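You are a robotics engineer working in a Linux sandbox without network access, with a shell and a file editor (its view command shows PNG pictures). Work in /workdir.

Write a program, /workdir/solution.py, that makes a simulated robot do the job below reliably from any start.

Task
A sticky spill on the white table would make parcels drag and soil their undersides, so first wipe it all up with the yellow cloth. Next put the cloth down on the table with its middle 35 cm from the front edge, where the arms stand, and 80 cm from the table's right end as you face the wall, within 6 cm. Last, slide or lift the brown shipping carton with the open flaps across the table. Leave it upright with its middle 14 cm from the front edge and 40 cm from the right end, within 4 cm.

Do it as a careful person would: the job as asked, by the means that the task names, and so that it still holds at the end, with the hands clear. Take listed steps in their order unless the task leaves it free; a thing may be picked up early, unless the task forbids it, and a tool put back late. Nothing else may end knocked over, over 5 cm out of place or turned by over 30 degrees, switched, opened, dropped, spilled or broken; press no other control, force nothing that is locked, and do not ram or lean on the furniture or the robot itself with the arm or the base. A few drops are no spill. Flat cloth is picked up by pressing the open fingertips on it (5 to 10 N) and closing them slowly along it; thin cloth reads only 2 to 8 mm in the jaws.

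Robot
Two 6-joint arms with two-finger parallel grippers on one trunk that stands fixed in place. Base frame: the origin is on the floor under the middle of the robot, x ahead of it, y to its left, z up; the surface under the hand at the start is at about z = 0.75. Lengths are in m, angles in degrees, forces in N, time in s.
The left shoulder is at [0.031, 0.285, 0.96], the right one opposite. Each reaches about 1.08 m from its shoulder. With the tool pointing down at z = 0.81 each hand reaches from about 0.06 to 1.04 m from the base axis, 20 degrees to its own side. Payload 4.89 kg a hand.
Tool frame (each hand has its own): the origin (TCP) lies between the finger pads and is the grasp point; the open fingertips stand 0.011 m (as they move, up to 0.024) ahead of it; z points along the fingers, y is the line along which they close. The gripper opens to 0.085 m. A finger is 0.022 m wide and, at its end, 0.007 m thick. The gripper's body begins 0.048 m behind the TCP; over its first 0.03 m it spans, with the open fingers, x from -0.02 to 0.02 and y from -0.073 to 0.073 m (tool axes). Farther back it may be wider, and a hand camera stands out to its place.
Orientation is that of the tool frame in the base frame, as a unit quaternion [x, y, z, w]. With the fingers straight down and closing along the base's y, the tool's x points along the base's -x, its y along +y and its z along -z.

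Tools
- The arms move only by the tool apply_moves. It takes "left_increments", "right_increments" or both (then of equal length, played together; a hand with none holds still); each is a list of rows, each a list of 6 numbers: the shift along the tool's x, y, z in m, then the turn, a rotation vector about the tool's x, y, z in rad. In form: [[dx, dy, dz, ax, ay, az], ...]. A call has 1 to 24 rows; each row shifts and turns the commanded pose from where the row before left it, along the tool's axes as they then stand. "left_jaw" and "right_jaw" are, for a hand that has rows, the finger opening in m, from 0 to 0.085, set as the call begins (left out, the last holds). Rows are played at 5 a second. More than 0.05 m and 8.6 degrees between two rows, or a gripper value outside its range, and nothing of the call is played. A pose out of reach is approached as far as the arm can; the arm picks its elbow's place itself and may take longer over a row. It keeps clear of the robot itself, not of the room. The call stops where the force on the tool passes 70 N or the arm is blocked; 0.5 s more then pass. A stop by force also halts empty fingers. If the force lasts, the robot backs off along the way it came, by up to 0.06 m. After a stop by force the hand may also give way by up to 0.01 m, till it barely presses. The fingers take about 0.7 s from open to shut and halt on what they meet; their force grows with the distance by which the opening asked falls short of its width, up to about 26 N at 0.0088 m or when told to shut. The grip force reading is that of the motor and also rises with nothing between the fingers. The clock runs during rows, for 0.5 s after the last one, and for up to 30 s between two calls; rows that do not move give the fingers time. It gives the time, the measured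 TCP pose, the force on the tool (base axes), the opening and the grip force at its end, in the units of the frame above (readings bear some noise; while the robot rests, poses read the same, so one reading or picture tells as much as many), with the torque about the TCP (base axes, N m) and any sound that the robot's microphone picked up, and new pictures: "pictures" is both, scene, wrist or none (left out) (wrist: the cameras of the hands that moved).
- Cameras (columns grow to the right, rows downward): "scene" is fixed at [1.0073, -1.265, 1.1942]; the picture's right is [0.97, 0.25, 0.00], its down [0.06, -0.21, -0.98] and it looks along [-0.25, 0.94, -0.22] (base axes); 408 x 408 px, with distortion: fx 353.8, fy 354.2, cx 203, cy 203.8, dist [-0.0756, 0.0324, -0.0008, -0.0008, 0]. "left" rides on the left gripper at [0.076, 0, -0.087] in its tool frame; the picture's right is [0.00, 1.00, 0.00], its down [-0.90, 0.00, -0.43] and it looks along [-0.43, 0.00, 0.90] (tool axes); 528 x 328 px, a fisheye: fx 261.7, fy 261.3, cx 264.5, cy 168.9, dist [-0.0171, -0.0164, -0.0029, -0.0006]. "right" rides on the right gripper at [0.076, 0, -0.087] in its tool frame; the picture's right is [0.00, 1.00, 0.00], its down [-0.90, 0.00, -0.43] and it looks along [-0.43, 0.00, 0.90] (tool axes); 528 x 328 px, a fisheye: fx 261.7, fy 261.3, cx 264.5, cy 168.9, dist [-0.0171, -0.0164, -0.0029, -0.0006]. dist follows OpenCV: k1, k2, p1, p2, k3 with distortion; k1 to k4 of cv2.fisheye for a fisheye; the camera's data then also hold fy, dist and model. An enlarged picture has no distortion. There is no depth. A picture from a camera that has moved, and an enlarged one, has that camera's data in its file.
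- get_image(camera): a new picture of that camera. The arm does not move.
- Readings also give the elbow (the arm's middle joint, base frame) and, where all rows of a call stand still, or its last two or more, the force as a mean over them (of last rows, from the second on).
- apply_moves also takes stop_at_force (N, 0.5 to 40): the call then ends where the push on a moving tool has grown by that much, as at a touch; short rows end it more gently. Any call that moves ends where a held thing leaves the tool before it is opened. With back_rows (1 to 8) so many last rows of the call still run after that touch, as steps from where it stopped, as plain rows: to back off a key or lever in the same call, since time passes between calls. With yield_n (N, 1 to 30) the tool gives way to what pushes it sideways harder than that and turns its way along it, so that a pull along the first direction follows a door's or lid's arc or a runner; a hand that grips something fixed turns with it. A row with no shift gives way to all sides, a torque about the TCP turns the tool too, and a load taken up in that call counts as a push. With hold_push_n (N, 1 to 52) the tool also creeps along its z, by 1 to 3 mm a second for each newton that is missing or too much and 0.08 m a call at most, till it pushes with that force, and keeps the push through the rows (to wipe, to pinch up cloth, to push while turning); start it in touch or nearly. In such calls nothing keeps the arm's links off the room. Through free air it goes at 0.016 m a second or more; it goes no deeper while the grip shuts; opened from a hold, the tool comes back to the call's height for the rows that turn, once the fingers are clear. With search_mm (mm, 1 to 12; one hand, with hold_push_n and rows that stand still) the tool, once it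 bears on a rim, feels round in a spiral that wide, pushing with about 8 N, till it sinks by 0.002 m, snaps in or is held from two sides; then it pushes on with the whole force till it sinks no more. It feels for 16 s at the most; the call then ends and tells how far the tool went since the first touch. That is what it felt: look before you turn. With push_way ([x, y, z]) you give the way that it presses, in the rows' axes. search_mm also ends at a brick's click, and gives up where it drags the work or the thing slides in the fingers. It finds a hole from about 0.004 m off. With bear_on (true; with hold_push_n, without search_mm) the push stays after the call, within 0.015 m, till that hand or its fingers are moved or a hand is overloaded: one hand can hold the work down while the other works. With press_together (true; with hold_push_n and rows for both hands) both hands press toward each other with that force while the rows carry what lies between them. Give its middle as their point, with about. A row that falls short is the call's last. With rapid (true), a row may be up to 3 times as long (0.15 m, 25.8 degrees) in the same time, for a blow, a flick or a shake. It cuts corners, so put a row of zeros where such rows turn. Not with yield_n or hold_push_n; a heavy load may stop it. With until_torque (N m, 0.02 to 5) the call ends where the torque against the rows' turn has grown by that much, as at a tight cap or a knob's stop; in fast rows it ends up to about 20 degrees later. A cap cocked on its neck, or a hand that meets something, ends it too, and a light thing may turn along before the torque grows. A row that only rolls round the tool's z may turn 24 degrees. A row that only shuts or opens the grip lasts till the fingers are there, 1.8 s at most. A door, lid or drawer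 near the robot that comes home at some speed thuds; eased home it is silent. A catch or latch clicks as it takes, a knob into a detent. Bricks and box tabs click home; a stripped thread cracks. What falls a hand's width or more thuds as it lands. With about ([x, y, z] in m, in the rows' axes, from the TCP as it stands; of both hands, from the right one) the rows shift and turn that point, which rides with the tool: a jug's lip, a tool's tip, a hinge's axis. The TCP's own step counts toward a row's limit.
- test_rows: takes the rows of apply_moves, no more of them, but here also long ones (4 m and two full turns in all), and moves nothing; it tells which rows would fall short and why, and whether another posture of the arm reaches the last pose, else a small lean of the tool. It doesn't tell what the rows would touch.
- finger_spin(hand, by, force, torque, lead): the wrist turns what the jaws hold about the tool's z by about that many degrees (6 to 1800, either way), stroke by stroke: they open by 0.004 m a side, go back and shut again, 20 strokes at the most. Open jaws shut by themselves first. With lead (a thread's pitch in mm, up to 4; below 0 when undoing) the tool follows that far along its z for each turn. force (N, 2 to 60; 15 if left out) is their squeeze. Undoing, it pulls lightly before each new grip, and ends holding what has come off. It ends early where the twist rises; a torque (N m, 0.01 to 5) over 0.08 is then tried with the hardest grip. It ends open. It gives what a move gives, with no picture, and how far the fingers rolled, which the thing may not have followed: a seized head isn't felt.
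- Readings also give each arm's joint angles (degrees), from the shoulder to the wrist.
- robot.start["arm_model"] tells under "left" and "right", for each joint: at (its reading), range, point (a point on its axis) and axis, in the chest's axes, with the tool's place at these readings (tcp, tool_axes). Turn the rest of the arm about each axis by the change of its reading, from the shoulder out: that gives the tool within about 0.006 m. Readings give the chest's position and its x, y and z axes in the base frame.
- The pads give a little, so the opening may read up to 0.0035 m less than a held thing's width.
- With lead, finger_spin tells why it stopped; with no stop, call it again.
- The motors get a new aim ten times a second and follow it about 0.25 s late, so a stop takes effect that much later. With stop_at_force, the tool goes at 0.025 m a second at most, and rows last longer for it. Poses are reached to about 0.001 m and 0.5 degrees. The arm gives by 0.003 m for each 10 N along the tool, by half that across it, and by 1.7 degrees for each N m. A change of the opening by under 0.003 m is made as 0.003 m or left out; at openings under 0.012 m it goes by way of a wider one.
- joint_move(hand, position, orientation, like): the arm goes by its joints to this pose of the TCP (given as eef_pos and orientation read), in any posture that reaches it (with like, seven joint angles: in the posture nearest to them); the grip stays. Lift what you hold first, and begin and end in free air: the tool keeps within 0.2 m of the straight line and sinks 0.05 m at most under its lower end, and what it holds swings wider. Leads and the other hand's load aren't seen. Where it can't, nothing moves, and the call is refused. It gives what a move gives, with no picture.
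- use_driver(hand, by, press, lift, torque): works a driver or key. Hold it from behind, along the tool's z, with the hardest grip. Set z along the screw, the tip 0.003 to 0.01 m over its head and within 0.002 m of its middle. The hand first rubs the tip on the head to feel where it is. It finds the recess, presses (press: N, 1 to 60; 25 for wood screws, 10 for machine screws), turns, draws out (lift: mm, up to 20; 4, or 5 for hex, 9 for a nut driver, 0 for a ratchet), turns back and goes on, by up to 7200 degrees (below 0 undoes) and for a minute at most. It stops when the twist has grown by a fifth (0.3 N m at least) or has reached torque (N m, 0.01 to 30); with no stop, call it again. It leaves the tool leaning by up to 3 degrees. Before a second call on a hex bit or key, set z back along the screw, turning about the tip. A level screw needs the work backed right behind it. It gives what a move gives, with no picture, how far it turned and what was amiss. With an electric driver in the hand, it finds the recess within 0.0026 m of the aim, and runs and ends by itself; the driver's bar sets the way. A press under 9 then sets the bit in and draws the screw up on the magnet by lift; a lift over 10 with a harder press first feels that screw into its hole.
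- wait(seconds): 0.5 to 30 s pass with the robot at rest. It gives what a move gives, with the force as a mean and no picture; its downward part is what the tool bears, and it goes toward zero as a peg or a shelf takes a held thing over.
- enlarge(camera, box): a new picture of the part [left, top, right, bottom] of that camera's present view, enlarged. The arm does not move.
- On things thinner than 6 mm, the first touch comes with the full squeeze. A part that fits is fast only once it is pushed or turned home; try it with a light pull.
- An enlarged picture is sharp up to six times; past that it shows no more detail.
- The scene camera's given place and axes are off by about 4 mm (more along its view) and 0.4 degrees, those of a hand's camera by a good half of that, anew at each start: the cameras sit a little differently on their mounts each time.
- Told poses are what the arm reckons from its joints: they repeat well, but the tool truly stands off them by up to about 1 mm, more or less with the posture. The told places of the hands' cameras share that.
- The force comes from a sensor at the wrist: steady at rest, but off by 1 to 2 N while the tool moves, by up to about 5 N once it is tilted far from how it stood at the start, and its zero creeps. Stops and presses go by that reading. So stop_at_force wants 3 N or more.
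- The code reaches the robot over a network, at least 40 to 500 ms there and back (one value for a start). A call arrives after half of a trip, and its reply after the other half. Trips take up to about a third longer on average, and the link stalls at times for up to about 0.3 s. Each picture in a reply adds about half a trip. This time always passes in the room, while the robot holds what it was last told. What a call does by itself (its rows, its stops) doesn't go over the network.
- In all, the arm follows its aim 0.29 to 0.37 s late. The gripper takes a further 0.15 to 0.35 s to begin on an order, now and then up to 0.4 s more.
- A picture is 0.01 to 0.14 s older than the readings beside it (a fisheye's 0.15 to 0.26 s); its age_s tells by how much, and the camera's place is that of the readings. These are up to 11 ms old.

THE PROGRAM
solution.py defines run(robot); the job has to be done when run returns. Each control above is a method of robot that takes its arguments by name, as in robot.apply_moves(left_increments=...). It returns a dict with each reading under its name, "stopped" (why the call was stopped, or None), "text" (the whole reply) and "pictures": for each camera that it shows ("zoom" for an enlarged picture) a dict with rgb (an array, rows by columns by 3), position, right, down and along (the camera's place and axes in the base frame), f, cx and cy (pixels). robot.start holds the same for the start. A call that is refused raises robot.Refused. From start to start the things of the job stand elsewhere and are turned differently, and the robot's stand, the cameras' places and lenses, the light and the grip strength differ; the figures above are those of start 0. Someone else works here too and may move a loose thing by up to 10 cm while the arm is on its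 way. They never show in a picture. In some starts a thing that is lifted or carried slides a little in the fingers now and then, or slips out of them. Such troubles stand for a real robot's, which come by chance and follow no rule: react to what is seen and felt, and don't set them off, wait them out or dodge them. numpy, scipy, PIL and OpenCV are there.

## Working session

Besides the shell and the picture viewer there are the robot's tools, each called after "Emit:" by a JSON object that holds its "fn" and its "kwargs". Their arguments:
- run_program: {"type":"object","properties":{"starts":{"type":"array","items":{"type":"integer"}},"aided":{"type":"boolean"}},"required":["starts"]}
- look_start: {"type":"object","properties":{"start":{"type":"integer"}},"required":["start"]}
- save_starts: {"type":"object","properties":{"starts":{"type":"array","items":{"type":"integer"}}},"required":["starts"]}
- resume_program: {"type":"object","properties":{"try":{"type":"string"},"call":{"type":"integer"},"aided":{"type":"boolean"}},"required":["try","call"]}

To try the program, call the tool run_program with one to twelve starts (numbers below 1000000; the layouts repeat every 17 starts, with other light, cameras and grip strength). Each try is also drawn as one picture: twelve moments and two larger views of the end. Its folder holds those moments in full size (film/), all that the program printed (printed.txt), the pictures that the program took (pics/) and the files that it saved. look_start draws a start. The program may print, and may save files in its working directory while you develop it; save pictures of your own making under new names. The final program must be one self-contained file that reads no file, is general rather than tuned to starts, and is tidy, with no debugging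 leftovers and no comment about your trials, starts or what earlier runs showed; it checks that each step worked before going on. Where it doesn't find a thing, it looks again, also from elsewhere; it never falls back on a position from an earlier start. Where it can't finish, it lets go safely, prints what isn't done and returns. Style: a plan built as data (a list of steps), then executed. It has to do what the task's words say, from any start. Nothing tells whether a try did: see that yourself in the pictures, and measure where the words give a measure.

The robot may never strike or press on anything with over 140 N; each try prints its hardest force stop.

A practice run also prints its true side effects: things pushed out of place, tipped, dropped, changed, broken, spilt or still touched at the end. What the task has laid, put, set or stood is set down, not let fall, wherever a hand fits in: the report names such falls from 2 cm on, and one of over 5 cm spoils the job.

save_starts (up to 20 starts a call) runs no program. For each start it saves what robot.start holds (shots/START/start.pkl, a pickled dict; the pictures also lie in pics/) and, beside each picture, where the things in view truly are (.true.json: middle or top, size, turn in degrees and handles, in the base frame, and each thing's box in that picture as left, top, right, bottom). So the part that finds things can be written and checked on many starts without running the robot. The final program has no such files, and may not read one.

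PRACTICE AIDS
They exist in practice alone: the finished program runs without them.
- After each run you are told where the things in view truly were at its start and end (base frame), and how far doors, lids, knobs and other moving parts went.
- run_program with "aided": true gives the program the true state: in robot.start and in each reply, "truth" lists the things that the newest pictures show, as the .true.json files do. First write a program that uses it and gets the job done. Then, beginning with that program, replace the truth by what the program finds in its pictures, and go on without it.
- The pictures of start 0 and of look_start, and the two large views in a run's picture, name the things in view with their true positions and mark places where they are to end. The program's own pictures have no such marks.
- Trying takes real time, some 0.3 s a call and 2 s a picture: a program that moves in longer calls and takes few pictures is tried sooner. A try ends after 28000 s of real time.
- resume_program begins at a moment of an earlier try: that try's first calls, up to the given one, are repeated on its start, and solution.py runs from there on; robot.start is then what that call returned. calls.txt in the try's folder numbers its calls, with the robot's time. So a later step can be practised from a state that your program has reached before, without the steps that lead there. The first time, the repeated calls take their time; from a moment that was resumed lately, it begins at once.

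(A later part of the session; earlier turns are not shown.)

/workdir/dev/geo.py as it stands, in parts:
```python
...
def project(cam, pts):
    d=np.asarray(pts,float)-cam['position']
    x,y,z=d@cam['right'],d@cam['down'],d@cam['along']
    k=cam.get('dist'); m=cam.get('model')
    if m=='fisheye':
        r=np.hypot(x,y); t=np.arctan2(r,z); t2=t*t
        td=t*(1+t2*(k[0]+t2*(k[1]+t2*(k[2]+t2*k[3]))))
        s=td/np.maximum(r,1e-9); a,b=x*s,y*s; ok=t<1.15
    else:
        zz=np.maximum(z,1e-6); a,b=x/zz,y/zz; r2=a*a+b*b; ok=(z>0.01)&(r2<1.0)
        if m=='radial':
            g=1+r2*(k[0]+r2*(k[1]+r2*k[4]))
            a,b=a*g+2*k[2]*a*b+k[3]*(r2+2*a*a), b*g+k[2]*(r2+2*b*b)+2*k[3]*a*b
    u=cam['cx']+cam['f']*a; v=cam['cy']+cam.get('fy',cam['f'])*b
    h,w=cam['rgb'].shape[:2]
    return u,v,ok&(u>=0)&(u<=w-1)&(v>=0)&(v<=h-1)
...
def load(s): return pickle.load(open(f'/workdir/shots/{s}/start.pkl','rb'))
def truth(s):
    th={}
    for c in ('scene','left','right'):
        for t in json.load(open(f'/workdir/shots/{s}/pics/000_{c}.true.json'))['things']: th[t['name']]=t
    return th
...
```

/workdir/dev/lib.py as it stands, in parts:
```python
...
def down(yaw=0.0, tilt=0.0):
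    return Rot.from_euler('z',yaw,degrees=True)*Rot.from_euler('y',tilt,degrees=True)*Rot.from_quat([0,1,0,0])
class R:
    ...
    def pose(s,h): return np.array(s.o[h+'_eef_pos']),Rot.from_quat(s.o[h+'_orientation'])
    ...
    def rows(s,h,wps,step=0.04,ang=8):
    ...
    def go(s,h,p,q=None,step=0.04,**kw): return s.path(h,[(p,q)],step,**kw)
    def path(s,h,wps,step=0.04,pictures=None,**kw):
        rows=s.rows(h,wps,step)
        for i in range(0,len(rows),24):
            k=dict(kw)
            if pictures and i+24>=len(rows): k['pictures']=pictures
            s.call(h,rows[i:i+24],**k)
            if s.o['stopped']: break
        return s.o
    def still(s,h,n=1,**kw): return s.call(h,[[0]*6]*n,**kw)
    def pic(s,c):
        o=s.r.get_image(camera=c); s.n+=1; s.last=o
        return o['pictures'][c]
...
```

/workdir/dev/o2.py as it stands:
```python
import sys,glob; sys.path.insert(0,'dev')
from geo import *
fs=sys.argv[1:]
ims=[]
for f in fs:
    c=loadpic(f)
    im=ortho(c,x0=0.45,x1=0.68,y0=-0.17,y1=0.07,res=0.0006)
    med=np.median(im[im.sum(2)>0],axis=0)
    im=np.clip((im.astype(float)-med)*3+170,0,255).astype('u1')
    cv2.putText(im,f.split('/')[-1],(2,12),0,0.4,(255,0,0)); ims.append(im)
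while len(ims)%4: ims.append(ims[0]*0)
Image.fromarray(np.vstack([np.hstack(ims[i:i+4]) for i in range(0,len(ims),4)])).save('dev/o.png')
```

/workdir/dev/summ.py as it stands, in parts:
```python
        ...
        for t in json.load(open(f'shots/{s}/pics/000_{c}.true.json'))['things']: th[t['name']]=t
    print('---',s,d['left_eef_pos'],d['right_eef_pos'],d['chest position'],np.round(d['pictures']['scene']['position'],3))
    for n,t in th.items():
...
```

View /workdir/dev/o.png

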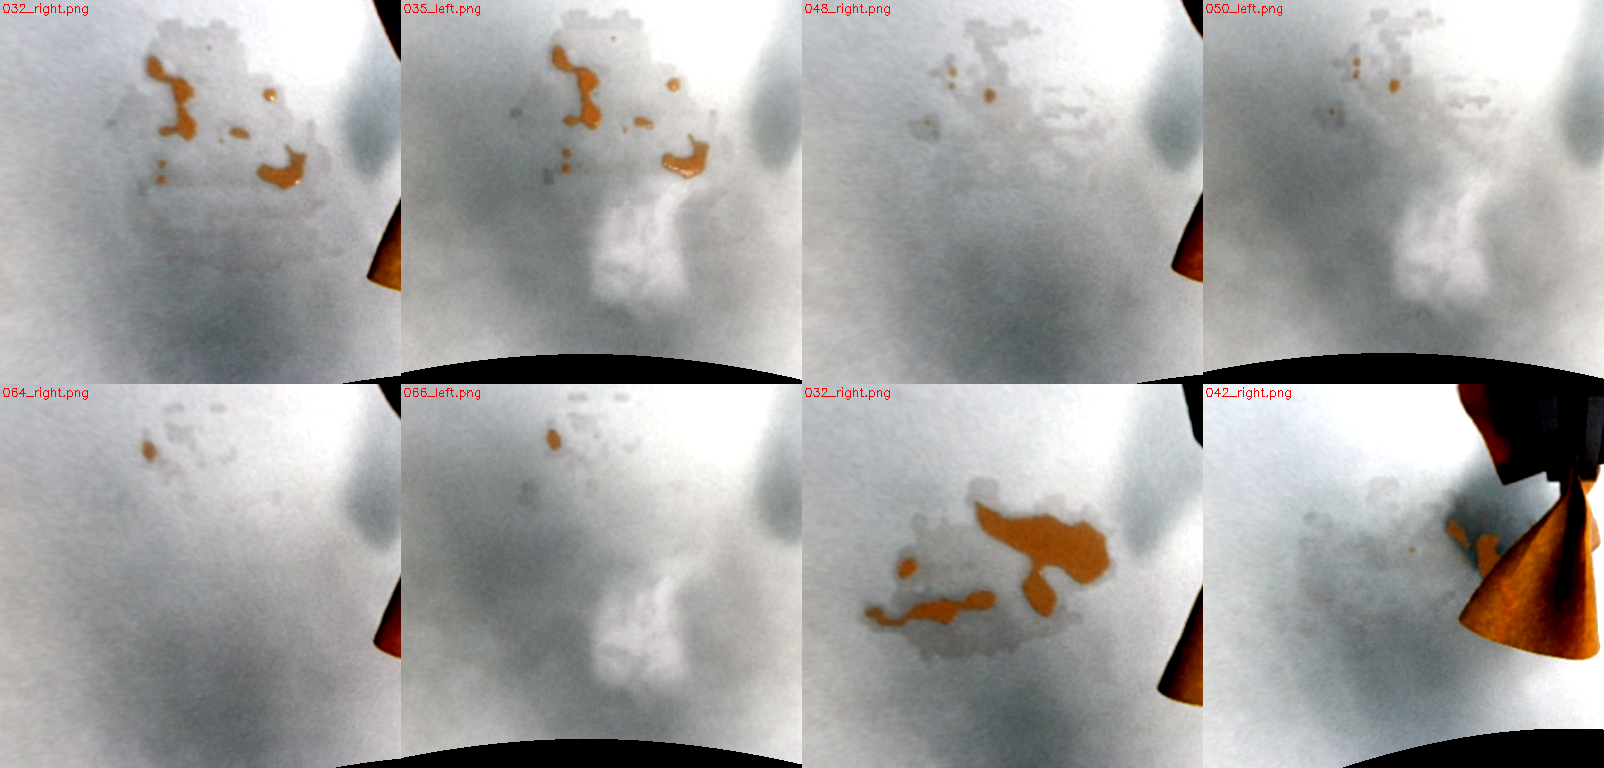

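```bash
cd /workdir; cat > dev/e5.py <<'E'
def look(r):
    p=r.pose('right')[0]
    r.go('right',[p[0],p[1],0.86],down())
    r.go('right',[0.58,-0.21,0.88],down())
    r.pic('right')
def touch(r,x,y):
    r.go('right',[x,y,0.87],down())
    r.go('right',[x,y,0.79],down())
    r.go('right',[x,y,0.745],down(),step=0.005,stop_at_force=4)
    return r.pose('right')[0][2]
def run(robot):
    r=R(robot)
    r.go('left',[0.55,0.25,1.0],down(0,0))
    c=np.array([0.566,-0.055])
    touch(r,*c)
    r.still('right',24,hold_push_n=8)
    look(r)
    for k in range(3):
        z=touch(r,c[0],c[1]-0.055)
        w=[]; a=-np.pi/2; rad=0.055; sg=1 if k%2==0 else -1
        turn=0
        while rad>0.004:
            da=min(0.008/rad,0.8); turn+=da
            if turn>2*np.pi: rad-=0.014*da/(2*np.pi)
            w.append(([c[0]+rad*np.cos(a+sg*turn),c[1]+rad*np.sin(a+sg*turn),z],None))
        for i in range(0,len(w),24):
            z=r.pose('right')[0][2]
            r.path('right',[([p[0],p[1],z],down()) for p,_ in w[i:i+24]],step=0.03,hold_push_n=8)
        look(r)
E
cat dev/lib.py dev/e5.py > solution.py
```

```text
(no output)
```

Emit:
{"fn": "resume_program", "kwargs": {"try": "002_start0", "call": 12}}

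```text
start 0: the program ran to its end; ended at 163 s after 44 calls; force stops 0; side effects: polish cloth is still touched; picture: runs/006_start0/film.png
truly, at the start (base frame, m): polishing cloth middle [0.553, -0.253, 0.751], its own corners [[0.475, -0.179, 0.751], [0.481, -0.326, 0.753], [0.628, -0.324, 0.753], [0.622, -0.177, 0.751]], 100% lying open; white table top top [0.93, 0.27, 0.75], turned -90.0 degrees; mailing carton middle [0.587, 0.227, 0.781], turned -9.0 degrees; table front strip top [0.525, 0.05, 0.75], turned -90.0 degrees; mailing carton front flap middle [0.577, 0.162, 0.848], turned to 6.0 degrees (shut -90.0, open 60.0); mailing carton left flap middle [0.502, 0.24, 0.843], turned to 7.0 degrees (shut -90.0, open 60.0); mailing carton back flap middle [0.597, 0.29, 0.848], turned to 4.0 degrees (shut -90.0, open 60.0); mailing carton right flap middle [0.671, 0.214, 0.843], turned to 5.0 degrees (shut -90.0, open 60.0); postal scale tare button middle [0.694, -0.335, 0.769], slid to -0.0 (shut 0.0, open 0.002); postal scale middle [0.78, -0.28, 0.759], turned -90.0 degrees; pen middle [0.715, -0.425, 0.755], turned -30.0 degrees; packing card middle [0.73, -0.56, 0.75], turned -93.0 degrees; tiny chain bell middle [0.825, 0.167, 0.756], turned to 0.0 degrees (shut 0.0, open 360.0)
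truly, at the end (base frame, m): polishing cloth middle [0.583, -0.213, 0.844], its own corners [[0.535, -0.235, 0.808], [0.571, -0.24, 0.807], [0.644, -0.205, 0.819], [0.612, -0.185, 0.812]], 23% lying open; white table top top [0.93, 0.27, 0.75], turned -90.0 degrees; mailing carton middle [0.587, 0.227, 0.781], turned -9.0 degrees; table front strip top [0.525, 0.05, 0.75], turned -90.0 degrees; mailing carton back flap middle [0.597, 0.29, 0.848], turned to 4.0 degrees (shut -90.0, open 60.0); mailing carton left flap middle [0.502, 0.24, 0.843], turned to 7.0 degrees (shut -90.0, open 60.0); mailing carton front flap middle [0.577, 0.162, 0.848], turned to 6.0 degrees (shut -90.0, open 60.0); mailing carton right flap middle [0.671, 0.214, 0.843], turned to 5.0 degrees (shut -90.0, open 60.0); postal scale tare button middle [0.694, -0.335, 0.769], slid to -0.0 (shut 0.0, open 0.002); postal scale middle [0.78, -0.28, 0.759], turned -90.0 degrees; pen middle [0.715, -0.425, 0.755], turned -30.0 degrees; tiny string bell middle [0.813, 0.304, 0.761], turned to 0.1 degrees (shut 0.0, open 360.0); tiny chain bell middle [0.825, 0.167, 0.756], turned to 0.0 degrees (shut 0.0, open 360.0); packing card middle [0.73, -0.56, 0.75], turned -93.0 degrees; makeup brush middle [0.94, -0.17, 0.766], turned -10.0 degrees; brass turtle middle [0.783, 0.511, 0.757], turned -50.0 degrees
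truly, parts that move: mailing carton front flap turns from -90 (shut) to 60 (open) degrees: 6 at the start, 6 to 6 on the way, 6 at the end; mailing carton left flap turns from -90 (shut) to 60 (open) degrees: 7 at the start, 7 to 7 on the way, 7 at the end; mailing carton back flap turns from -90 (shut) to 60 (open) degrees: 4 at the start, 4 to 4 on the way, 4 at the end; mailing carton right flap turns from -90 (shut) to 60 (open) degrees: 5 at the start, 5 to 5 on the way, 5 at the end; postal scale tare button slides from 0 (shut) to 2 (open) mm: -0 at the start, -0 to -0 on the way, -0 at the end; tiny chain bell turns from 0 (shut) to 360 (open) degrees: 0 at the start, 0 to 0 on the way, 0 at the end; tiny string bell turns from 0 (shut) to 360 (open) degrees: 0.1 at the start, 0.1 to 0.1 on the way, 0.1 at the end; medium chain bell turns from 0 (shut) to 360 (open) degrees: -1.3 at the start, -1.3 to -1.3 on the way, -1.3 at the end
now lies on the row's line, as far along as the tool got"]
24  right t 94.7 p [0.584, -0.0028, 0.7758] F [-3.4, 1.1, 9.1] T [0.0, -0.04, 0.01] w 0.0031 g 8.7 stop None
25  right t 100.3 p [0.5332, -0.0967, 0.7759] F [1.9, -2.5, 8.6] T [0.07, -0.05, 0.01] w 0.0031 g 9.0 stop None
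26  right t 106.1 p [0.6095, -0.048, 0.7758] F [-0.2, 2.7, 9.6] T [0.02, 0.11, 0.01] w 0.0031 g 9.4 stop None
27  right t 111.7 p [0.5665, -0.0229, 0.7759] F [-2.9, 0.0, 7.2] T [-0.02, -0.04, 0.02] w 0.0031 g 9.6 stop None
28  right t 117.4 p [0.5821, -0.0463, 0.7759] F [-1.7, 2.3, 8.9] T [0.03, 0.06, 0.0] w 0.0031 g 9.0 stop None
29  right t 120.3 p [0.5689, -0.055, 0.7757] F [-0.8, 2.5, 6.9] T [0.0, 0.01, 0.0] w 0.0031 g 9.0 stop None
30  right t 121.8 p [0.5689, -0.0564, 0.8568] F [-0.4, 0.1, -0.5] T [-0.02, -0.06, 0.01] w 0.0031 g 9.2 stop None
31  right t 123.5 p [0.5808, -0.21, 0.8803] F [-0.8, 0.2, 0.4] T [-0.02, -0.1, 0.01] w 0.0031 g 8.5 stop None
33  right t 125.3 p [0.5655, -0.1093, 0.8695] F [-1.2, -0.7, -0.4] T [0.11, -0.17, 0.01] w 0.0031 g 8.4 stop None
34  right t 126.6 p [0.5661, -0.1101, 0.7901] F [0.1, 0.0, 1.1] T [0.02, 0.04, 0.03] w 0.0031 g 9.1 stop None
35  right t 128.5 p [0.5663, -0.1098, 0.7764] F [-0.5, -0.1, 2.0] T [0.0, -0.01, 0.01] w 0.0031 g 9.3 stop stopped in row 6 (right hand): the force on the tool changed by as much as was asked; the commanded pose now lies on the row's line, as far along as the tool got
     ["stopped in row 6 (right hand): the force on the tool changed by as much as was asked; the commanded pose now lies on the row's line, as far along as the tool got"]
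36  right t 134.1 p [0.5491, -0.0032, 0.776] F [2.8, 0.5, 8.3] T [0.03, 0.02, 0.02] w 0.0031 g 9.2 stop None
37  right t 139.8 p [0.599, -0.096, 0.7758] F [-2.4, -2.1, 8.1] T [0.06, -0.06, 0.01] w 0.0031 g 9.3 stop None
38  right t 145.5 p [0.5224, -0.0484, 0.7759] F [0.7, 3.5, 9.2] T [-0.03, 0.01, -0.01] w 0.0031 g 9.3 stop None
39  right t 151.2 p [0.5659, -0.0231, 0.7757] F [3.1, 0.0, 8.8] T [-0.01, 0.01, 0.02] w 0.0031 g 8.9 stop None
40  right t 156.9 p [0.5493, -0.047, 0.7757] F [1.2, 2.4, 9.1] T [0.03, -0.09, 0.0] w 0.0031 g 8.8 stop None
41  right t 159.8 p [0.5632, -0.0546, 0.7759] F [0.6, 1.9, 7.9] T [0.15, -0.02, 0.02] w 0.0031 g 9.1 stop None
42  right t 161.3 p [0.5625, -0.0555, 0.8563] F [-0.6, -0.8, -0.7] T [0.13, -0.06, -0.01] w 0.0031 g 9.1 stop None
43  right t 163.0 p [0.5806, -0.2103, 0.8797] F [0.3, 0.5, -0.6] T [-0.09, 0.07, -0.01] w 0.0031 g 9.9 stop None
```

```bash
cd /workdir; python3 dev/o2.py $(ls runs/006_start0/pics/*.png | grep -v 000_ | head -4)
```

```text
(no output)
```

View /workdir/dev/o.png

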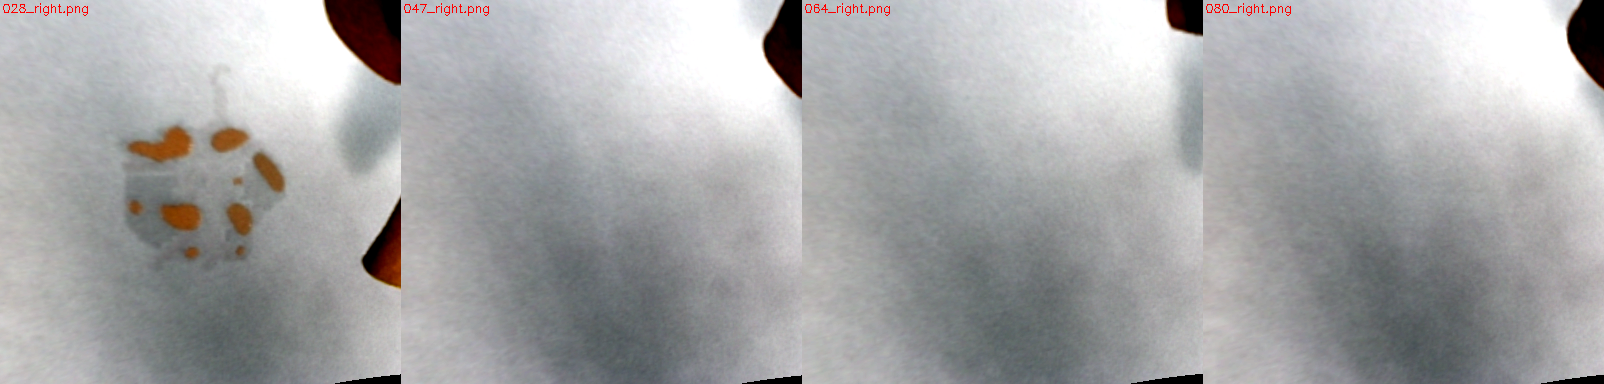

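```bash
cd /workdir; cat > dev/e6.py <<'E'
import pickle
def run(robot):
    r=R(robot); out=[]
    for L,Rr in (([0.50,0.28,1.15],[0.50,-0.35,1.15]),([0.64,0.20,1.10],[0.62,-0.28,1.10])):
        a=r.rows('left',[(L,down())]); b=r.rows('right',[(Rr,down())])
        n=max(len(a),len(b))+2
        pad=lambda x:[list(map(float,q)) for q in x]+[[0.0]*6]*(n-len(x))
        r.o=robot.apply_moves(left_increments=pad(a),right_increments=pad(b),pictures='wrist')
        out.append(dict(r.o))
    pickle.dump(out,open('survey.pkl','wb'))
    r.still('left',5,jaw=0.0); r.still('left',2)
E
cat dev/lib.py dev/e6.py > solution.py
```

```text
(no output)
```

Emit:
{"fn": "run_program", "kwargs": {"starts": [1,8], "aided": true}}

```text
start 1: the program ran to its end; ended at 9 s after 4 calls; force stops 0; side effects: none; picture: runs/007_start1/film.png
truly, at the start (base frame, m): polishing cloth middle [0.603, -0.252, 0.751], its own corners [[0.525, -0.179, 0.751], [0.531, -0.326, 0.753], [0.678, -0.324, 0.753], [0.672, -0.176, 0.751]], 100% lying open; white table top top [0.98, 0.27, 0.75], turned -90.0 degrees; mailing carton middle [0.586, 0.41, 0.781], turned 145.0 degrees; table front strip top [0.575, 0.05, 0.75], turned -90.0 degrees; mailing carton left flap middle [0.656, 0.361, 0.843], turned to 7.0 degrees (shut -90.0, open 60.0); mailing carton back flap middle [0.549, 0.358, 0.848], turned to 4.0 degrees (shut -90.0, open 60.0); mailing carton front flap middle [0.624, 0.463, 0.848], turned to 6.0 degrees (shut -90.0, open 60.0); mailing carton right flap middle [0.517, 0.459, 0.843], turned to 5.0 degrees (shut -90.0, open 60.0); postal scale tare button middle [0.744, -0.335, 0.769], slid to -0.0 (shut 0.0, open 0.002); tiny string bell middle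 [0.863, 0.305, 0.761], turned to 0.1 degrees (shut 0.0, open 360.0); pen middle [0.765, -0.425, 0.755], turned -30.0 degrees; postal scale middle [0.83, -0.28, 0.759], turned -90.0 degrees; tiny chain bell middle [0.875, 0.167, 0.756], turned to 0.0 degrees (shut 0.0, open 360.0); brass turtle middle [0.833, 0.511, 0.757], turned -50.0 degrees; packing card middle [0.78, -0.56, 0.75], turned -93.0 degrees; small string bell middle [0.99, 0.365, 0.764], turned to -3.0 degrees (shut 0.0, open 360.0)
truly, at the end (base frame, m): polishing cloth middle [0.603, -0.252, 0.751], its own corners [[0.525, -0.179, 0.751], [0.531, -0.326, 0.753], [0.678, -0.324, 0.753], [0.672, -0.176, 0.751]], 100% lying open; white table top top [0.98, 0.27, 0.75], turned -90.0 degrees; mailing carton middle [0.586, 0.41, 0.781], turned 145.0 degrees; table front strip top [0.575, 0.05, 0.75], turned -90.0 degrees; mailing carton left flap middle [0.656, 0.361, 0.843], turned to 7.0 degrees (shut -90.0, open 60.0); mailing carton back flap middle [0.549, 0.358, 0.848], turned to 4.0 degrees (shut -90.0, open 60.0); postal scale tare button middle [0.744, -0.335, 0.769], slid to -0.0 (shut 0.0, open 0.002); mailing carton front flap middle [0.624, 0.463, 0.848], turned to 6.0 degrees (shut -90.0, open 60.0); mailing carton right flap middle [0.517, 0.459, 0.843], turned to 5.0 degrees (shut -90.0, open 60.0); postal scale middle [0.83, -0.28, 0.759], turned -90.0 degrees; pen middle [0.765, -0.425, 0.755], turned -30.0 degrees; tiny chain bell middle [0.875, 0.167, 0.756], turned to 0.0 degrees (shut 0.0, open 360.0); tiny string bell middle [0.863, 0.305, 0.761], turned to 0.1 degrees (shut 0.0, open 360.0)
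truly, parts that move: mailing carton left flap turns from -90 (shut) to 60 (open) degrees: 7 at the start, 7 to 7 on the way, 7 at the end; mailing carton back flap turns from -90 (shut) to 60 (open) degrees: 4 at the start, 4 to 4 on the way, 4 at the end; mailing carton front flap turns from -90 (shut) to 60 (open) degrees: 6 at the start, 6 to 6 on the way, 6 at the end; mailing carton right flap turns from -90 (shut) to 60 (open) degrees: 5 at the start, 5 to 5 on the way, 5 at the end; postal scale tare button slides from 0 (shut) to 2 (open) mm: -0 at the start, -0 to -0 on the way, -0 at the end; tiny string bell turns from 0 (shut) to 360 (open) degrees: 0.1 at the start, 0.1 to 0.1 on the way, 0.1 at the end; tiny chain bell turns from 0 (shut) to 360 (open) degrees: 0 at the start, 0 to 0 on the way, 0 at the end; small string bell turns from 0 (shut) to 360 (open) degrees: -3 at the start, -3 to -3 on the way, -3 at the end
1  left t 7.8 p [0.6398, 0.2, 1.0995] F [-0.4, 0.1, -0.1] T [-0.03, -0.05, 0.01] w 0.0 g 25.6 stop None
2  left t 9.1 p [0.6398, 0.2, 1.0995] F [-0.3, 0.1, 0.0] T [-0.04, -0.03, 0.01] w 0.0 g 26.2 stop None

start 8: the program ran to its end; ended at 8 s after 4 calls; force stops 0; side effects: none; picture: runs/007_start8/film.png
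truly, at the start (base frame, m): polishing cloth middle [0.653, -0.153, 0.751], its own corners [[0.575, -0.079, 0.751], [0.581, -0.226, 0.753], [0.728, -0.224, 0.753], [0.722, -0.077, 0.751]], 100% lying open; white table top top [1.03, 0.37, 0.75], turned -90.0 degrees; mailing carton middle [0.598, 0.226, 0.781], turned 114.0 degrees; table front strip top [0.625, 0.15, 0.75], turned -90.0 degrees; mailing carton front flap middle [0.658, 0.252, 0.848], turned to 6.0 degrees (shut -90.0, open 60.0); mailing carton right flap middle [0.564, 0.303, 0.843], turned to 5.0 degrees (shut -90.0, open 60.0); mailing carton back flap middle [0.539, 0.2, 0.848], turned to 4.0 degrees (shut -90.0, open 60.0); mailing carton left flap middle [0.633, 0.147, 0.843], turned to 7.0 degrees (shut -90.0, open 60.0); postal scale tare button middle [0.794, -0.235, 0.769], slid to -0.0 (shut 0.0, open 0.002); pen middle [0.815, -0.325, 0.755], turned -30.0 degrees; tiny chain bell middle [0.925, 0.267, 0.756], turned to 0.0 degrees (shut 0.0, open 360.0)
truly, at the end (base frame, m): polishing cloth middle [0.653, -0.153, 0.751], its own corners [[0.575, -0.079, 0.751], [0.581, -0.226, 0.753], [0.728, -0.224, 0.753], [0.722, -0.077, 0.751]], 100% lying open; white table top top [1.03, 0.37, 0.75], turned -90.0 degrees; mailing carton middle [0.598, 0.226, 0.781], turned 114.0 degrees; table front strip top [0.625, 0.15, 0.75], turned -90.0 degrees; mailing carton front flap middle [0.658, 0.252, 0.848], turned to 6.0 degrees (shut -90.0, open 60.0); mailing carton left flap middle [0.633, 0.147, 0.843], turned to 7.0 degrees (shut -90.0, open 60.0); mailing carton back flap middle [0.539, 0.2, 0.848], turned to 4.0 degrees (shut -90.0, open 60.0); mailing carton right flap middle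 [0.564, 0.303, 0.843], turned to 5.0 degrees (shut -90.0, open 60.0); postal scale tare button middle [0.794, -0.235, 0.769], slid to -0.0 (shut 0.0, open 0.002); pen middle [0.815, -0.325, 0.755], turned -30.0 degrees; postal scale middle [0.88, -0.18, 0.759], turned -90.0 degrees; packing card middle [0.83, -0.46, 0.75], turned -93.0 degrees
truly, parts that move: mailing carton front flap turns from -90 (shut) to 60 (open) degrees: 6 at the start, 6 to 6 on the way, 6 at the end; mailing carton right flap turns from -90 (shut) to 60 (open) degrees: 5 at the start, 5 to 5 on the way, 5 at the end; mailing carton back flap turns from -90 (shut) to 60 (open) degrees: 4 at the start, 4 to 4 on the way, 4 at the end; mailing carton left flap turns from -90 (shut) to 60 (open) degrees: 7 at the start, 7 to 7 on the way, 7 at the end; postal scale tare button slides from 0 (shut) to 2 (open) mm: -0 at the start, -0 to -0 on the way, -0 at the end; tiny chain bell turns from 0 (shut) to 360 (open) degrees: 0 at the start, 0 to 0 on the way, 0 at the end
1  left t 7.0 p [0.6402, 0.2006, 1.1004] F [-0.1, 0.3, 0.1] T [-0.06, 0.01, 0.01] w 0.0 g 24.3 stop None
2  left t 8.1 p [0.6402, 0.2006, 1.1004] F [-0.2, 0.5, 0.2] T [-0.08, -0.02, 0.01] w 0.0 g 23.4 stop None
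```

Emit:
{"fn": "save_starts", "kwargs": {"starts": [17,18,19,20,21,22,23,24,25,26,27,28,29,30,31,32,33,34,35,36]}}

```text
shots/17: start.pkl, pics/000_scene.true.json, pics/000_right.true.json, pics/000_left.true.json
shots/18: start.pkl, pics/000_scene.true.json, pics/000_right.true.json, pics/000_left.true.json
shots/19: start.pkl, pics/000_scene.true.json, pics/000_right.true.json, pics/000_left.true.json
shots/20: start.pkl, pics/000_scene.true.json, pics/000_right.true.json, pics/000_left.true.json
shots/21: start.pkl, pics/000_scene.true.json, pics/000_right.true.json, pics/000_left.true.json
shots/22: start.pkl, pics/000_scene.true.json, pics/000_right.true.json, pics/000_left.true.json
shots/23: start.pkl, pics/000_scene.true.json, pics/000_right.true.json, pics/000_left.true.json
shots/24: start.pkl, pics/000_scene.true.json, pics/000_right.true.json, pics/000_left.true.json
shots/25: start.pkl, pics/000_scene.true.json, pics/000_right.true.json, pics/000_left.true.json
shots/26: start.pkl, pics/000_scene.true.json, pics/000_right.true.json, pics/000_left.true.json
shots/27: start.pkl, pics/000_scene.true.json, pics/000_right.true.json, pics/000_left.true.json
shots/28: start.pkl, pics/000_scene.true.json, pics/000_right.true.json, pics/000_left.true.json
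shots/29: start.pkl, pics/000_scene.true.json, pics/000_right.true.json, pics/000_left.true.json
shots/30: start.pkl, pics/000_scene.true.json, pics/000_right.true.json, pics/000_left.true.json
shots/31: start.pkl, pics/000_scene.true.json, pics/000_right.true.json, pics/000_left.true.json
shots/32: start.pkl, pics/000_scene.true.json, pics/000_right.true.json, pics/000_left.true.json
shots/33: start.pkl, pics/000_scene.true.json, pics/000_right.true.json, pics/000_left.true.json
shots/34: start.pkl, pics/000_scene.true.json, pics/000_right.true.json, pics/000_left.true.json
shots/35: start.pkl, pics/000_scene.true.json, pics/000_right.true.json, pics/000_left.true.json
shots/36: start.pkl, pics/000_scene.true.json, pics/000_right.true.json, pics/000_left.true.json
```

```bash
cd /workdir; cat > dev/stats.py <<'E'
import sys; sys.path.insert(0,'dev')
from geo import *
def samp(cam,p,r=0.012):
    g=np.linspace(-r,r,9); X,Y=np.meshgrid(g,g)
    u,v,ok=project(cam,np.stack([X+p[0],Y+p[1],X*0+p[2]],-1))
    if not ok.all() or v.max()>195: return None
    return np.median(cam['rgb'][v.round().astype(int),u.round().astype(int)].reshape(-1,3),0)
res={}
for s in range(37):
    d=load(s); th=truth(s); t0=truth(s%17)
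    off=np.array(th['white table top']['top'])-[0.93,0.27,0.75]
    if s>=17: print(s,off[:2].round(2),th['polishing cloth']['centre'],th['mailing carton']['centre'],th['mailing carton']['yaw'],t0['mailing carton']['centre'],t0['mailing carton']['yaw'],th['mailing carton']['size'])
    for c in ('left','right'):
        cam=d['pictures'][c]; im=cam['rgb'][:195].reshape(-1,3).astype(float)
        mx,mn=im.max(1),im.min(1); m=(mx>110)&((mx-mn)/np.maximum(mx,1)<0.22)
        white=np.median(im[m],0)
        res.setdefault('white',[]).append([*white,cam['f']])
        for n,p in dict(cloth=np.array(th['polishing cloth']['centre']),spill=np.array([0.566,-0.055,0.75])+off,card=np.array([0.73,-0.56,0.75])+off,carton=np.array(th['mailing carton']['centre']),floor=np.array([0.36,0,0.75])+off).items():
            q=samp(cam,p)
            if q is None: continue
            h=cv2.cvtColor((q/white).astype('f4')[None,None],cv2.COLOR_RGB2HSV)[0,0]
            res.setdefault(n,[]).append(h)
np.set_printoptions(precision=2,suppress=True)
for n,v in res.items():
    v=np.array(v); print(n,len(v)); print(np.percentile(v,[0,5,50,95,100],axis=0).T)
E
python3 dev/stats.py
```

```text
17 [0. 0.] [0.553, -0.253, 0.751] [0.587, 0.227, 0.781] -9.0 [0.587, 0.227, 0.781] -9.0 [0.168, 0.128, 0.062]
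18 [0.05 0.  ] [0.603, -0.253, 0.751] [0.586, 0.41, 0.781] 145.0 [0.586, 0.41, 0.781] 145.0 [0.168, 0.128, 0.062]
19 [0.05 0.1 ] [0.603, -0.153, 0.751] [0.646, 0.237, 0.781] -54.0 [0.646, 0.237, 0.781] -54.0 [0.168, 0.128, 0.062]
20 [0.1 0. ] [0.653, -0.253, 0.751] [0.587, 0.187, 0.781] 70.0 [0.587, 0.187, 0.781] 70.0 [0.168, 0.128, 0.062]
21 [0.05 0.05] [0.603, -0.203, 0.751] [0.531, 0.22, 0.781] -44.0 [0.531, 0.22, 0.781] -44.0 [0.168, 0.128, 0.062]
22 [0.  0.1] [0.553, -0.153, 0.751] [0.473, 0.268, 0.781] 97.0 [0.473, 0.268, 0.781] 97.0 [0.168, 0.128, 0.062]
23 [0.05 0.  ] [0.603, -0.252, 0.751] [0.668, 0.187, 0.781] 82.0 [0.668, 0.187, 0.781] 82.0 [0.168, 0.128, 0.062]
24 [0.05 0.05] [0.603, -0.203, 0.751] [0.565, 0.518, 0.781] 175.0 [0.565, 0.518, 0.781] 175.0 [0.168, 0.128, 0.062]
25 [0.1 0.1] [0.653, -0.153, 0.751] [0.598, 0.226, 0.781] 114.0 [0.598, 0.226, 0.781] 114.0 [0.168, 0.128, 0.062]
26 [0.05 0.1 ] [0.603, -0.153, 0.751] [0.575, 0.314, 0.781] 129.0 [0.575, 0.314, 0.781] 129.0 [0.168, 0.128, 0.062]
27 [0.05 0.05] [0.603, -0.203, 0.751] [0.533, 0.184, 0.781] -153.0 [0.533, 0.184, 0.781] -153.0 [0.168, 0.128, 0.062]
28 [0.05 0.1 ] [0.603, -0.153, 0.751] [0.584, 0.429, 0.781] 28.0 [0.584, 0.429, 0.781] 28.0 [0.168, 0.128, 0.062]
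29 [0.   0.05] [0.553, -0.203, 0.751] [0.638, 0.331, 0.781] -160.0 [0.638, 0.331, 0.781] -160.0 [0.168, 0.128, 0.062]
30 [0.1  0.05] [0.653, -0.203, 0.751] [0.716, 0.492, 0.781] 84.0 [0.716, 0.492, 0.781] 84.0 [0.168, 0.128, 0.062]
31 [0.05 0.05] [0.603, -0.203, 0.751] [0.67, 0.44, 0.781] 155.0 [0.67, 0.44, 0.781] 155.0 [0.168, 0.128, 0.062]
32 [0.05 0.1 ] [0.603, -0.153, 0.751] [0.538, 0.281, 0.781] 125.0 [0.538, 0.281, 0.781] 125.0 [0.168, 0.128, 0.062]
33 [0.05 0.  ] [0.603, -0.253, 0.751] [0.542, 0.486, 0.781] 85.0 [0.542, 0.486, 0.781] 85.0 [0.168, 0.128, 0.062]
34 [0. 0.] [0.553, -0.253, 0.751] [0.587, 0.227, 0.781] -9.0 [0.587, 0.227, 0.781] -9.0 [0.168, 0.128, 0.062]
35 [0.05 0.  ] [0.603, -0.253, 0.751] [0.586, 0.41, 0.781] 145.0 [0.586, 0.41, 0.781] 145.0 [0.168, 0.128, 0.062]
36 [0.05 0.1 ] [0.603, -0.153, 0.751] [0.646, 0.237, 0.781] -54.0 [0.646, 0.237, 0.781] -54.0 [0.168, 0.128, 0.062]
white 74
[[139.   159.6  194.   246.75 254.  ]
 [142.   158.   195.   243.1  254.  ]
 [138.   153.65 191.   241.15 254.  ]
 [261.7  261.7  261.7  261.7  261.7 ]]
cloth 74
[[42.18 43.06 44.46 45.83 46.44]
 [ 0.54  0.57  0.67  0.72  0.74]
 [ 0.7   0.73  0.84  0.98  1.06]]
spill 73
[[24.35 26.98 29.21 30.89 31.73]
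 [ 0.26  0.29  0.44  0.47  0.49]
 [ 0.69  0.73  0.85  1.04  1.11]]
card 17
[[39.14 39.22 40.52 42.74 43.42]
 [ 0.28  0.29  0.3   0.31  0.31]
 [ 1.02  1.02  1.13  1.28  1.3 ]]
carton 52
[[26.7  27.75 29.96 33.74 35.3 ]
 [ 0.36  0.38  0.44  0.51  0.51]
 [ 0.3   0.32  0.44  0.68  0.7 ]]
floor 35
[[24.29 26.1  28.99 31.47 31.76]
 [ 0.33  0.34  0.42  0.5   0.53]
 [ 0.22  0.23  0.27  0.47  0.66]]
```

```bash
cd /workdir; cat > solution.py <<'E'
"""Wipe up the spill, put the cloth down, then slide the carton across the table.

The hands always point down, so a pose is (x, y, z, yaw) in the base frame, in
metres and degrees. Everything is found in the hand cameras' pictures, which are
redrawn as maps of the table's plane. PLAN, at the end, lists the steps.
"""

from collections import namedtuple
from itertools import product

import cv2
import numpy as np
from scipy import ndimage
from scipy.spatial.transform import Rotation

# The task: places as (from the front edge, from the right end), and the largest
# measured miss that is accepted, which leaves room for the cameras' error.
CLOTH_GOAL, CLOTH_MISS = (0.35, 0.80), 0.045
CARTON_GOAL, CARTON_MISS = (0.14, 0.40), 0.02

# The things.
TABLE_Z = 0.75
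CARTON_HALF = np.array([0.084, 0.064])
WALL_HEIGHT, FLAP_TOP, FLAP_LEAN = 0.064, 0.127, 0.006
CLOTH_RADIUS = 0.065                      # of the cloth when it is pinched up

# The robot.
HANDS = ("left", "right")
ARM_SPAN, ARM_OFFSET = 0.817, 0.127       # upper arm plus forearm; the wrist's side step
WRIST_IN, WRIST_UP = 0.10, 0.242          # the forearm's end, from a TCP that points down
MAX_STRETCH, MAX_TWIST = 0.985, 140.0
JAW_OPEN, TIP_OPEN, TIP_SHUT = 0.085, 0.011, 0.024
HAND_DISCS = np.array([[0, 0, 0.045], [0, 0.05, 0.027], [0, -0.05, 0.027],
                       [0.076, 0, 0.03]])  # the hand from above: tool x, tool y, radius
MAX_ROWS, ROW_TURN = 24, 8.0

# Heights of the TCP, lengths of a row, and forces.
LOOK_Z, TRAVEL_Z, CARRY_Z = TABLE_Z + 0.39, TABLE_Z + 0.20, TABLE_Z + 0.125
FLAP_GRIP_Z = TABLE_Z + 0.096
FAST, GENTLE, SLOW, CREEP = 0.04, 0.02, 0.012, 0.005
TOUCH_N, PINCH_N, WIPE_N = 4.0, 7.0, 8.0
HAND_MARGIN = 0.015

# Where the hands wait, and pairs of places (left, right) from which they search.
PARK = {"left": (0.40, 0.58, LOOK_Z, 0.0), "right": (0.40, -0.58, LOOK_Z, 0.0)}
SEARCH = [((0.50, 0.28), (0.50, -0.35)), ((0.66, 0.18), (0.64, -0.28)),
          ((0.58, 0.55), (0.40, -0.55)), ((0.38, 0.20), (0.68, -0.55))]

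# The map of the table's plane.
CELL, ORIGIN = 0.0025, np.array([0.15, -1.05])
GRID = ORIGIN + CELL * np.moveaxis(np.indices((400, 840)), 0, -1)


class Trouble(Exception):
    """A step did not go as it should."""


# --------------------------------------------------------------------- geometry

def heading(degrees):
    angle = np.radians(degrees)
    return np.stack([np.cos(angle), np.sin(angle)], -1)


def bearing(vector):
    return np.degrees(np.arctan2(vector[1], vector[0]))


def turned(points, degrees):
    c, s = heading(degrees)
    return np.asarray(points) @ np.array([[c, s], [-s, c]])


def wrapped(degrees, about=0.0, period=360.0):
    return about + (degrees - about + period / 2) % period - period / 2


def distance(a, b):
    return float(np.linalg.norm(np.asarray(a)[:2] - np.asarray(b)[:2]))


def pointing_down(yaw):
    return Rotation.from_euler("z", yaw, degrees=True) * Rotation.from_quat([0, 1, 0, 0])


def subdivided(points, step):
    """The polyline through the points, in pieces of at most `step`."""
    points = np.asarray(points, float)
    out = [points[0]]
    for a, b in zip(points, points[1:]):
        out.extend(np.linspace(a, b, int(np.ceil(distance(a, b) / step)) + 1)[1:])
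    return np.array(out)


def offsets(radius, step):
    """Shifts on a square lattice within the radius, the shortest first."""
    line = step * np.arange(-int(radius / step), int(radius / step) + 1)
    return sorted((np.array(p) for p in product(line, line) if np.hypot(*p) <= radius + 1e-9),
                  key=np.linalg.norm)


def inward_spiral(centre, radius, start, sense, pitch=0.014, step=0.009):
    """A whole circle from the bearing `start` on, then a spiral to the centre."""
    points, swept = [], 0.0
    while radius > 0.004:
        points.append(centre + radius * heading(start + sense * swept))
        turn = min(np.degrees(step / radius), 45.0)
        swept += turn
        if swept > 360:
            radius -= pitch * turn / 360
    return np.array(points)


def value_at(field, points):
    index = np.round((np.asarray(points) - ORIGIN) / CELL).astype(int)
    index = np.clip(index, 0, np.array(field.shape) - 1)
    return field[index[..., 0], index[..., 1]]


def grown(mask, by):
    outside = np.uint8(~mask)
    return cv2.distanceTransform(outside, cv2.DIST_L2, 5) * CELL <= by


def blobs(mask, least_area):
    """The mask's connected parts of at least that area, the largest first."""
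    _, labels, stats, _ = cv2.connectedComponentsWithStats(np.uint8(mask))
    areas = stats[1:, cv2.CC_STAT_AREA] * CELL ** 2
    return [labels == k + 1 for k in np.argsort(-areas) if areas[k] >= least_area]


def area(mask):
    return np.count_nonzero(mask) * CELL ** 2


def middle(mask):
    return GRID[mask].mean(0)


def overlap(a, b):
    return np.count_nonzero(a & b) / max(np.count_nonzero(a | b), 1)


class Table:
    """The table's front right corner and the way from its front edge to the wall."""

    def __init__(self, corner, yaw):
        self.corner, self.yaw = corner, yaw
        self.top = self.inside(GRID) > 0.008

    def place(self, from_front, from_right):
        return self.corner + turned([from_front, from_right], self.yaw)

    def measure(self, points):
        return turned(np.asarray(points) - self.corner, -self.yaw)

    def inside(self, points):
        return self.measure(points).min(-1)


class Carton(namedtuple("Carton", "x y yaw")):
    """The open carton, upright on the table."""

    SIDES = np.array([[1, 0], [0, 1], [-1, 0], [0, -1]])
    CORNERS = np.array([[1, -1], [1, 1], [-1, 1], [-1, -1]])

    @property
    def middle(self):
        return np.array([self.x, self.y])

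    def gap(self, points):
        """Signed distance from the carton, flaps included, as seen from above."""
        over = np.abs(turned(points - self.middle, -self.yaw)) - CARTON_HALF - FLAP_LEAN
        return np.linalg.norm(np.maximum(over, 0), axis=-1) + np.minimum(over.max(-1), 0)

    def room(self, points, yaw):
        """What a hand with the cloth, low at these points, has to spare beside the carton."""
        points = np.asarray(points)
        discs = points[..., None, :] + turned(HAND_DISCS[:, :2] * [-1, 1], yaw)
        hand = (self.gap(discs) - HAND_DISCS[:, 2]).min(-1) - HAND_MARGIN
        return np.minimum(hand, self.gap(points) - CLOTH_RADIUS + FLAP_LEAN)

    def avoided(self, point, yaw):
        """The point, shifted away from the carton till a low hand has room there."""
        point = np.array(point, float)
        while self.room(point, yaw) < 0:
            around = point + 0.002 * heading(np.arange(0, 360, 10))
            point = around[np.argmax(self.gap(around))]
        return point

    def outline(self, eye, window=np.s_[0:GRID.shape[0], 0:GRID.shape[1]]):
        """The cells of the map (or of a window of it) that the carton hides from the eye."""
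        def cells(local, height):
            scale = (eye[2] - TABLE_Z) / max(eye[2] - TABLE_Z - height, 0.03)
            spot = eye[:2] + scale * (self.middle + turned(local, self.yaw) - eye[:2])
            return (spot - GRID[window][0, 0])[:, ::-1] / CELL

        corners = self.CORNERS * CARTON_HALF
        foot, rim = cells(corners, 0.0), cells(corners, WALL_HEIGHT)
        faces = [np.vstack([foot, rim])]
        for k, side in enumerate(self.SIDES):
            ends = [k, (k + 1) % 4]
            faces.append(np.vstack([rim[ends], cells(corners[ends] + FLAP_LEAN * side, FLAP_TOP)]))
        mask = np.zeros(GRID[window].shape[:2], np.uint8)
        for face in faces:
            cv2.fillConvexPoly(mask, cv2.convexHull(np.int32(face * 16)), 1, shift=4)
        return mask > 0

    def flap(self, k):
        """From the middle to flap k's middle, when the jaws hold that flap upright."""
        return turned(self.SIDES[k] * (CARTON_HALF - 0.003), self.yaw)


# ------------------------------------------------------------------- perception

def project(picture, points):
    """Columns, rows and angles off the axis of points in a fisheye picture."""
    rays = points - picture["position"]
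    x, y, z = (rays @ picture[axis] for axis in ("right", "down", "along"))
    off = np.maximum(np.hypot(x, y), 1e-9)
    angle = np.arctan2(off, z)
    squared = np.minimum(angle, 1.3) ** 2
    scale = angle * np.polyval([*picture["dist"][::-1], 1.0], squared) / off
    return picture["cx"] + picture["f"] * x * scale, picture["cy"] + picture["fy"] * y * scale, angle


def own_hand(picture, position, orientation, opening, with_cloth):
    """The pixels that the camera's own hand, and the cloth in it, cover."""
    w = opening / 2
    tip = TIP_SHUT - (TIP_SHUT - TIP_OPEN) * (opening / JAW_OPEN) ** 2
    parts = []
    for s in (1, -1):
        pad = list(product((-0.012, 0.012), (s * w, s * (w + 0.016)), (tip - 0.04, tip)))
        knuckle = list(product((-0.02, 0.02), (s * w, s * (w + 0.026)), (tip - 0.04,)))
        root = list(product((-0.02, 0.02), (s * 0.02, s * 0.073), (-0.055,)))
        parts += [pad, knuckle + root]
    parts.append(list(product((-0.03, 0.03), (-0.05, 0.05), (-0.055, -0.052))))
    if with_cloth:
        parts.append(list(product((-0.08, 0.08), (-0.045, 0.045), (0.015, 0.11))))
    mask = np.zeros(picture["rgb"].shape[:2], np.uint8)
    for part in parts:
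        u, v, _ = project(picture, position + orientation.apply(part))
        cv2.fillConvexPoly(mask, cv2.convexHull(np.int32(np.c_[u, v])), 1)
    return cv2.dilate(mask, np.ones((13, 13), np.uint8))


class View:
    """A hand camera's picture as a map of the table's plane, sorted by colour."""

    def __init__(self, picture, covered):
        self.eye = np.asarray(picture["position"], float)
        image = cv2.GaussianBlur(np.float32(picture["rgb"]), (0, 0), 0.7)
        plane = np.dstack([GRID, np.full(GRID.shape[:2], TABLE_Z)])
        u, v, angle = np.float32(project(picture, plane))
        self.seen = (angle < 1.02) & (cv2.remap(1 - covered, u, v, cv2.INTER_NEAREST) > 0)
        rgb = cv2.remap(image, u, v, cv2.INTER_LINEAR, borderMode=cv2.BORDER_REPLICATE)
        rgb = np.float32(np.maximum(rgb, 1.0) / self.white(rgb[self.seen]))
        self.hue, self.sat, self.val = cv2.split(cv2.cvtColor(rgb, cv2.COLOR_RGB2HSV))
        self.tint = (rgb[..., 0] - rgb[..., 2]) / (rgb[..., 0] + rgb[..., 2])
        self.bare = self.seen & (self.sat < 0.18) & (self.val > 0.45)
        self.warm = self.seen & (self.sat > 0.2) & (self.hue > 10) & (self.hue < 60)
        self.yellow = self.warm & (self.hue > 38) & (self.sat > 0.4) & (self.val > 0.4)
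        self.brown = self.warm & ~self.yellow & (self.val < 0.95)

    @staticmethod
    def white(colours):
        """The table's colour: the median of what is bright and nearly grey."""
        high = colours.max(1)
        grey = colours.min(1) > 0.75 * high
        if np.count_nonzero(grey) < 100:
            raise Trouble("a picture shows no white table")
        return np.median(colours[grey & (high >= 0.6 * np.percentile(high[grey], 90))], axis=0)


def edge_points(view, axis):
    """Where the table's white begins, along the map's x (axis 0) or y (axis 1)."""
    parts = blobs(ndimage.binary_opening(view.bare & (view.val > 0.55), iterations=2), 0.02)
    if not parts:
        return np.empty((0, 2))
    white, seen, val, grid = (np.moveaxis(a, axis, 0) for a in (parts[0], view.seen, view.val, GRID))
    first, line = white.argmax(0), np.arange(white.shape[1])
    before, after = np.maximum(first - 4, 0), np.minimum(first + 4, len(white) - 1)
    sharp = (first > 4) & seen[before, line] & (val[before, line] < 0.7 * val[after, line])
    return grid[first[sharp], line[sharp]]


def densest(values, width=0.006):
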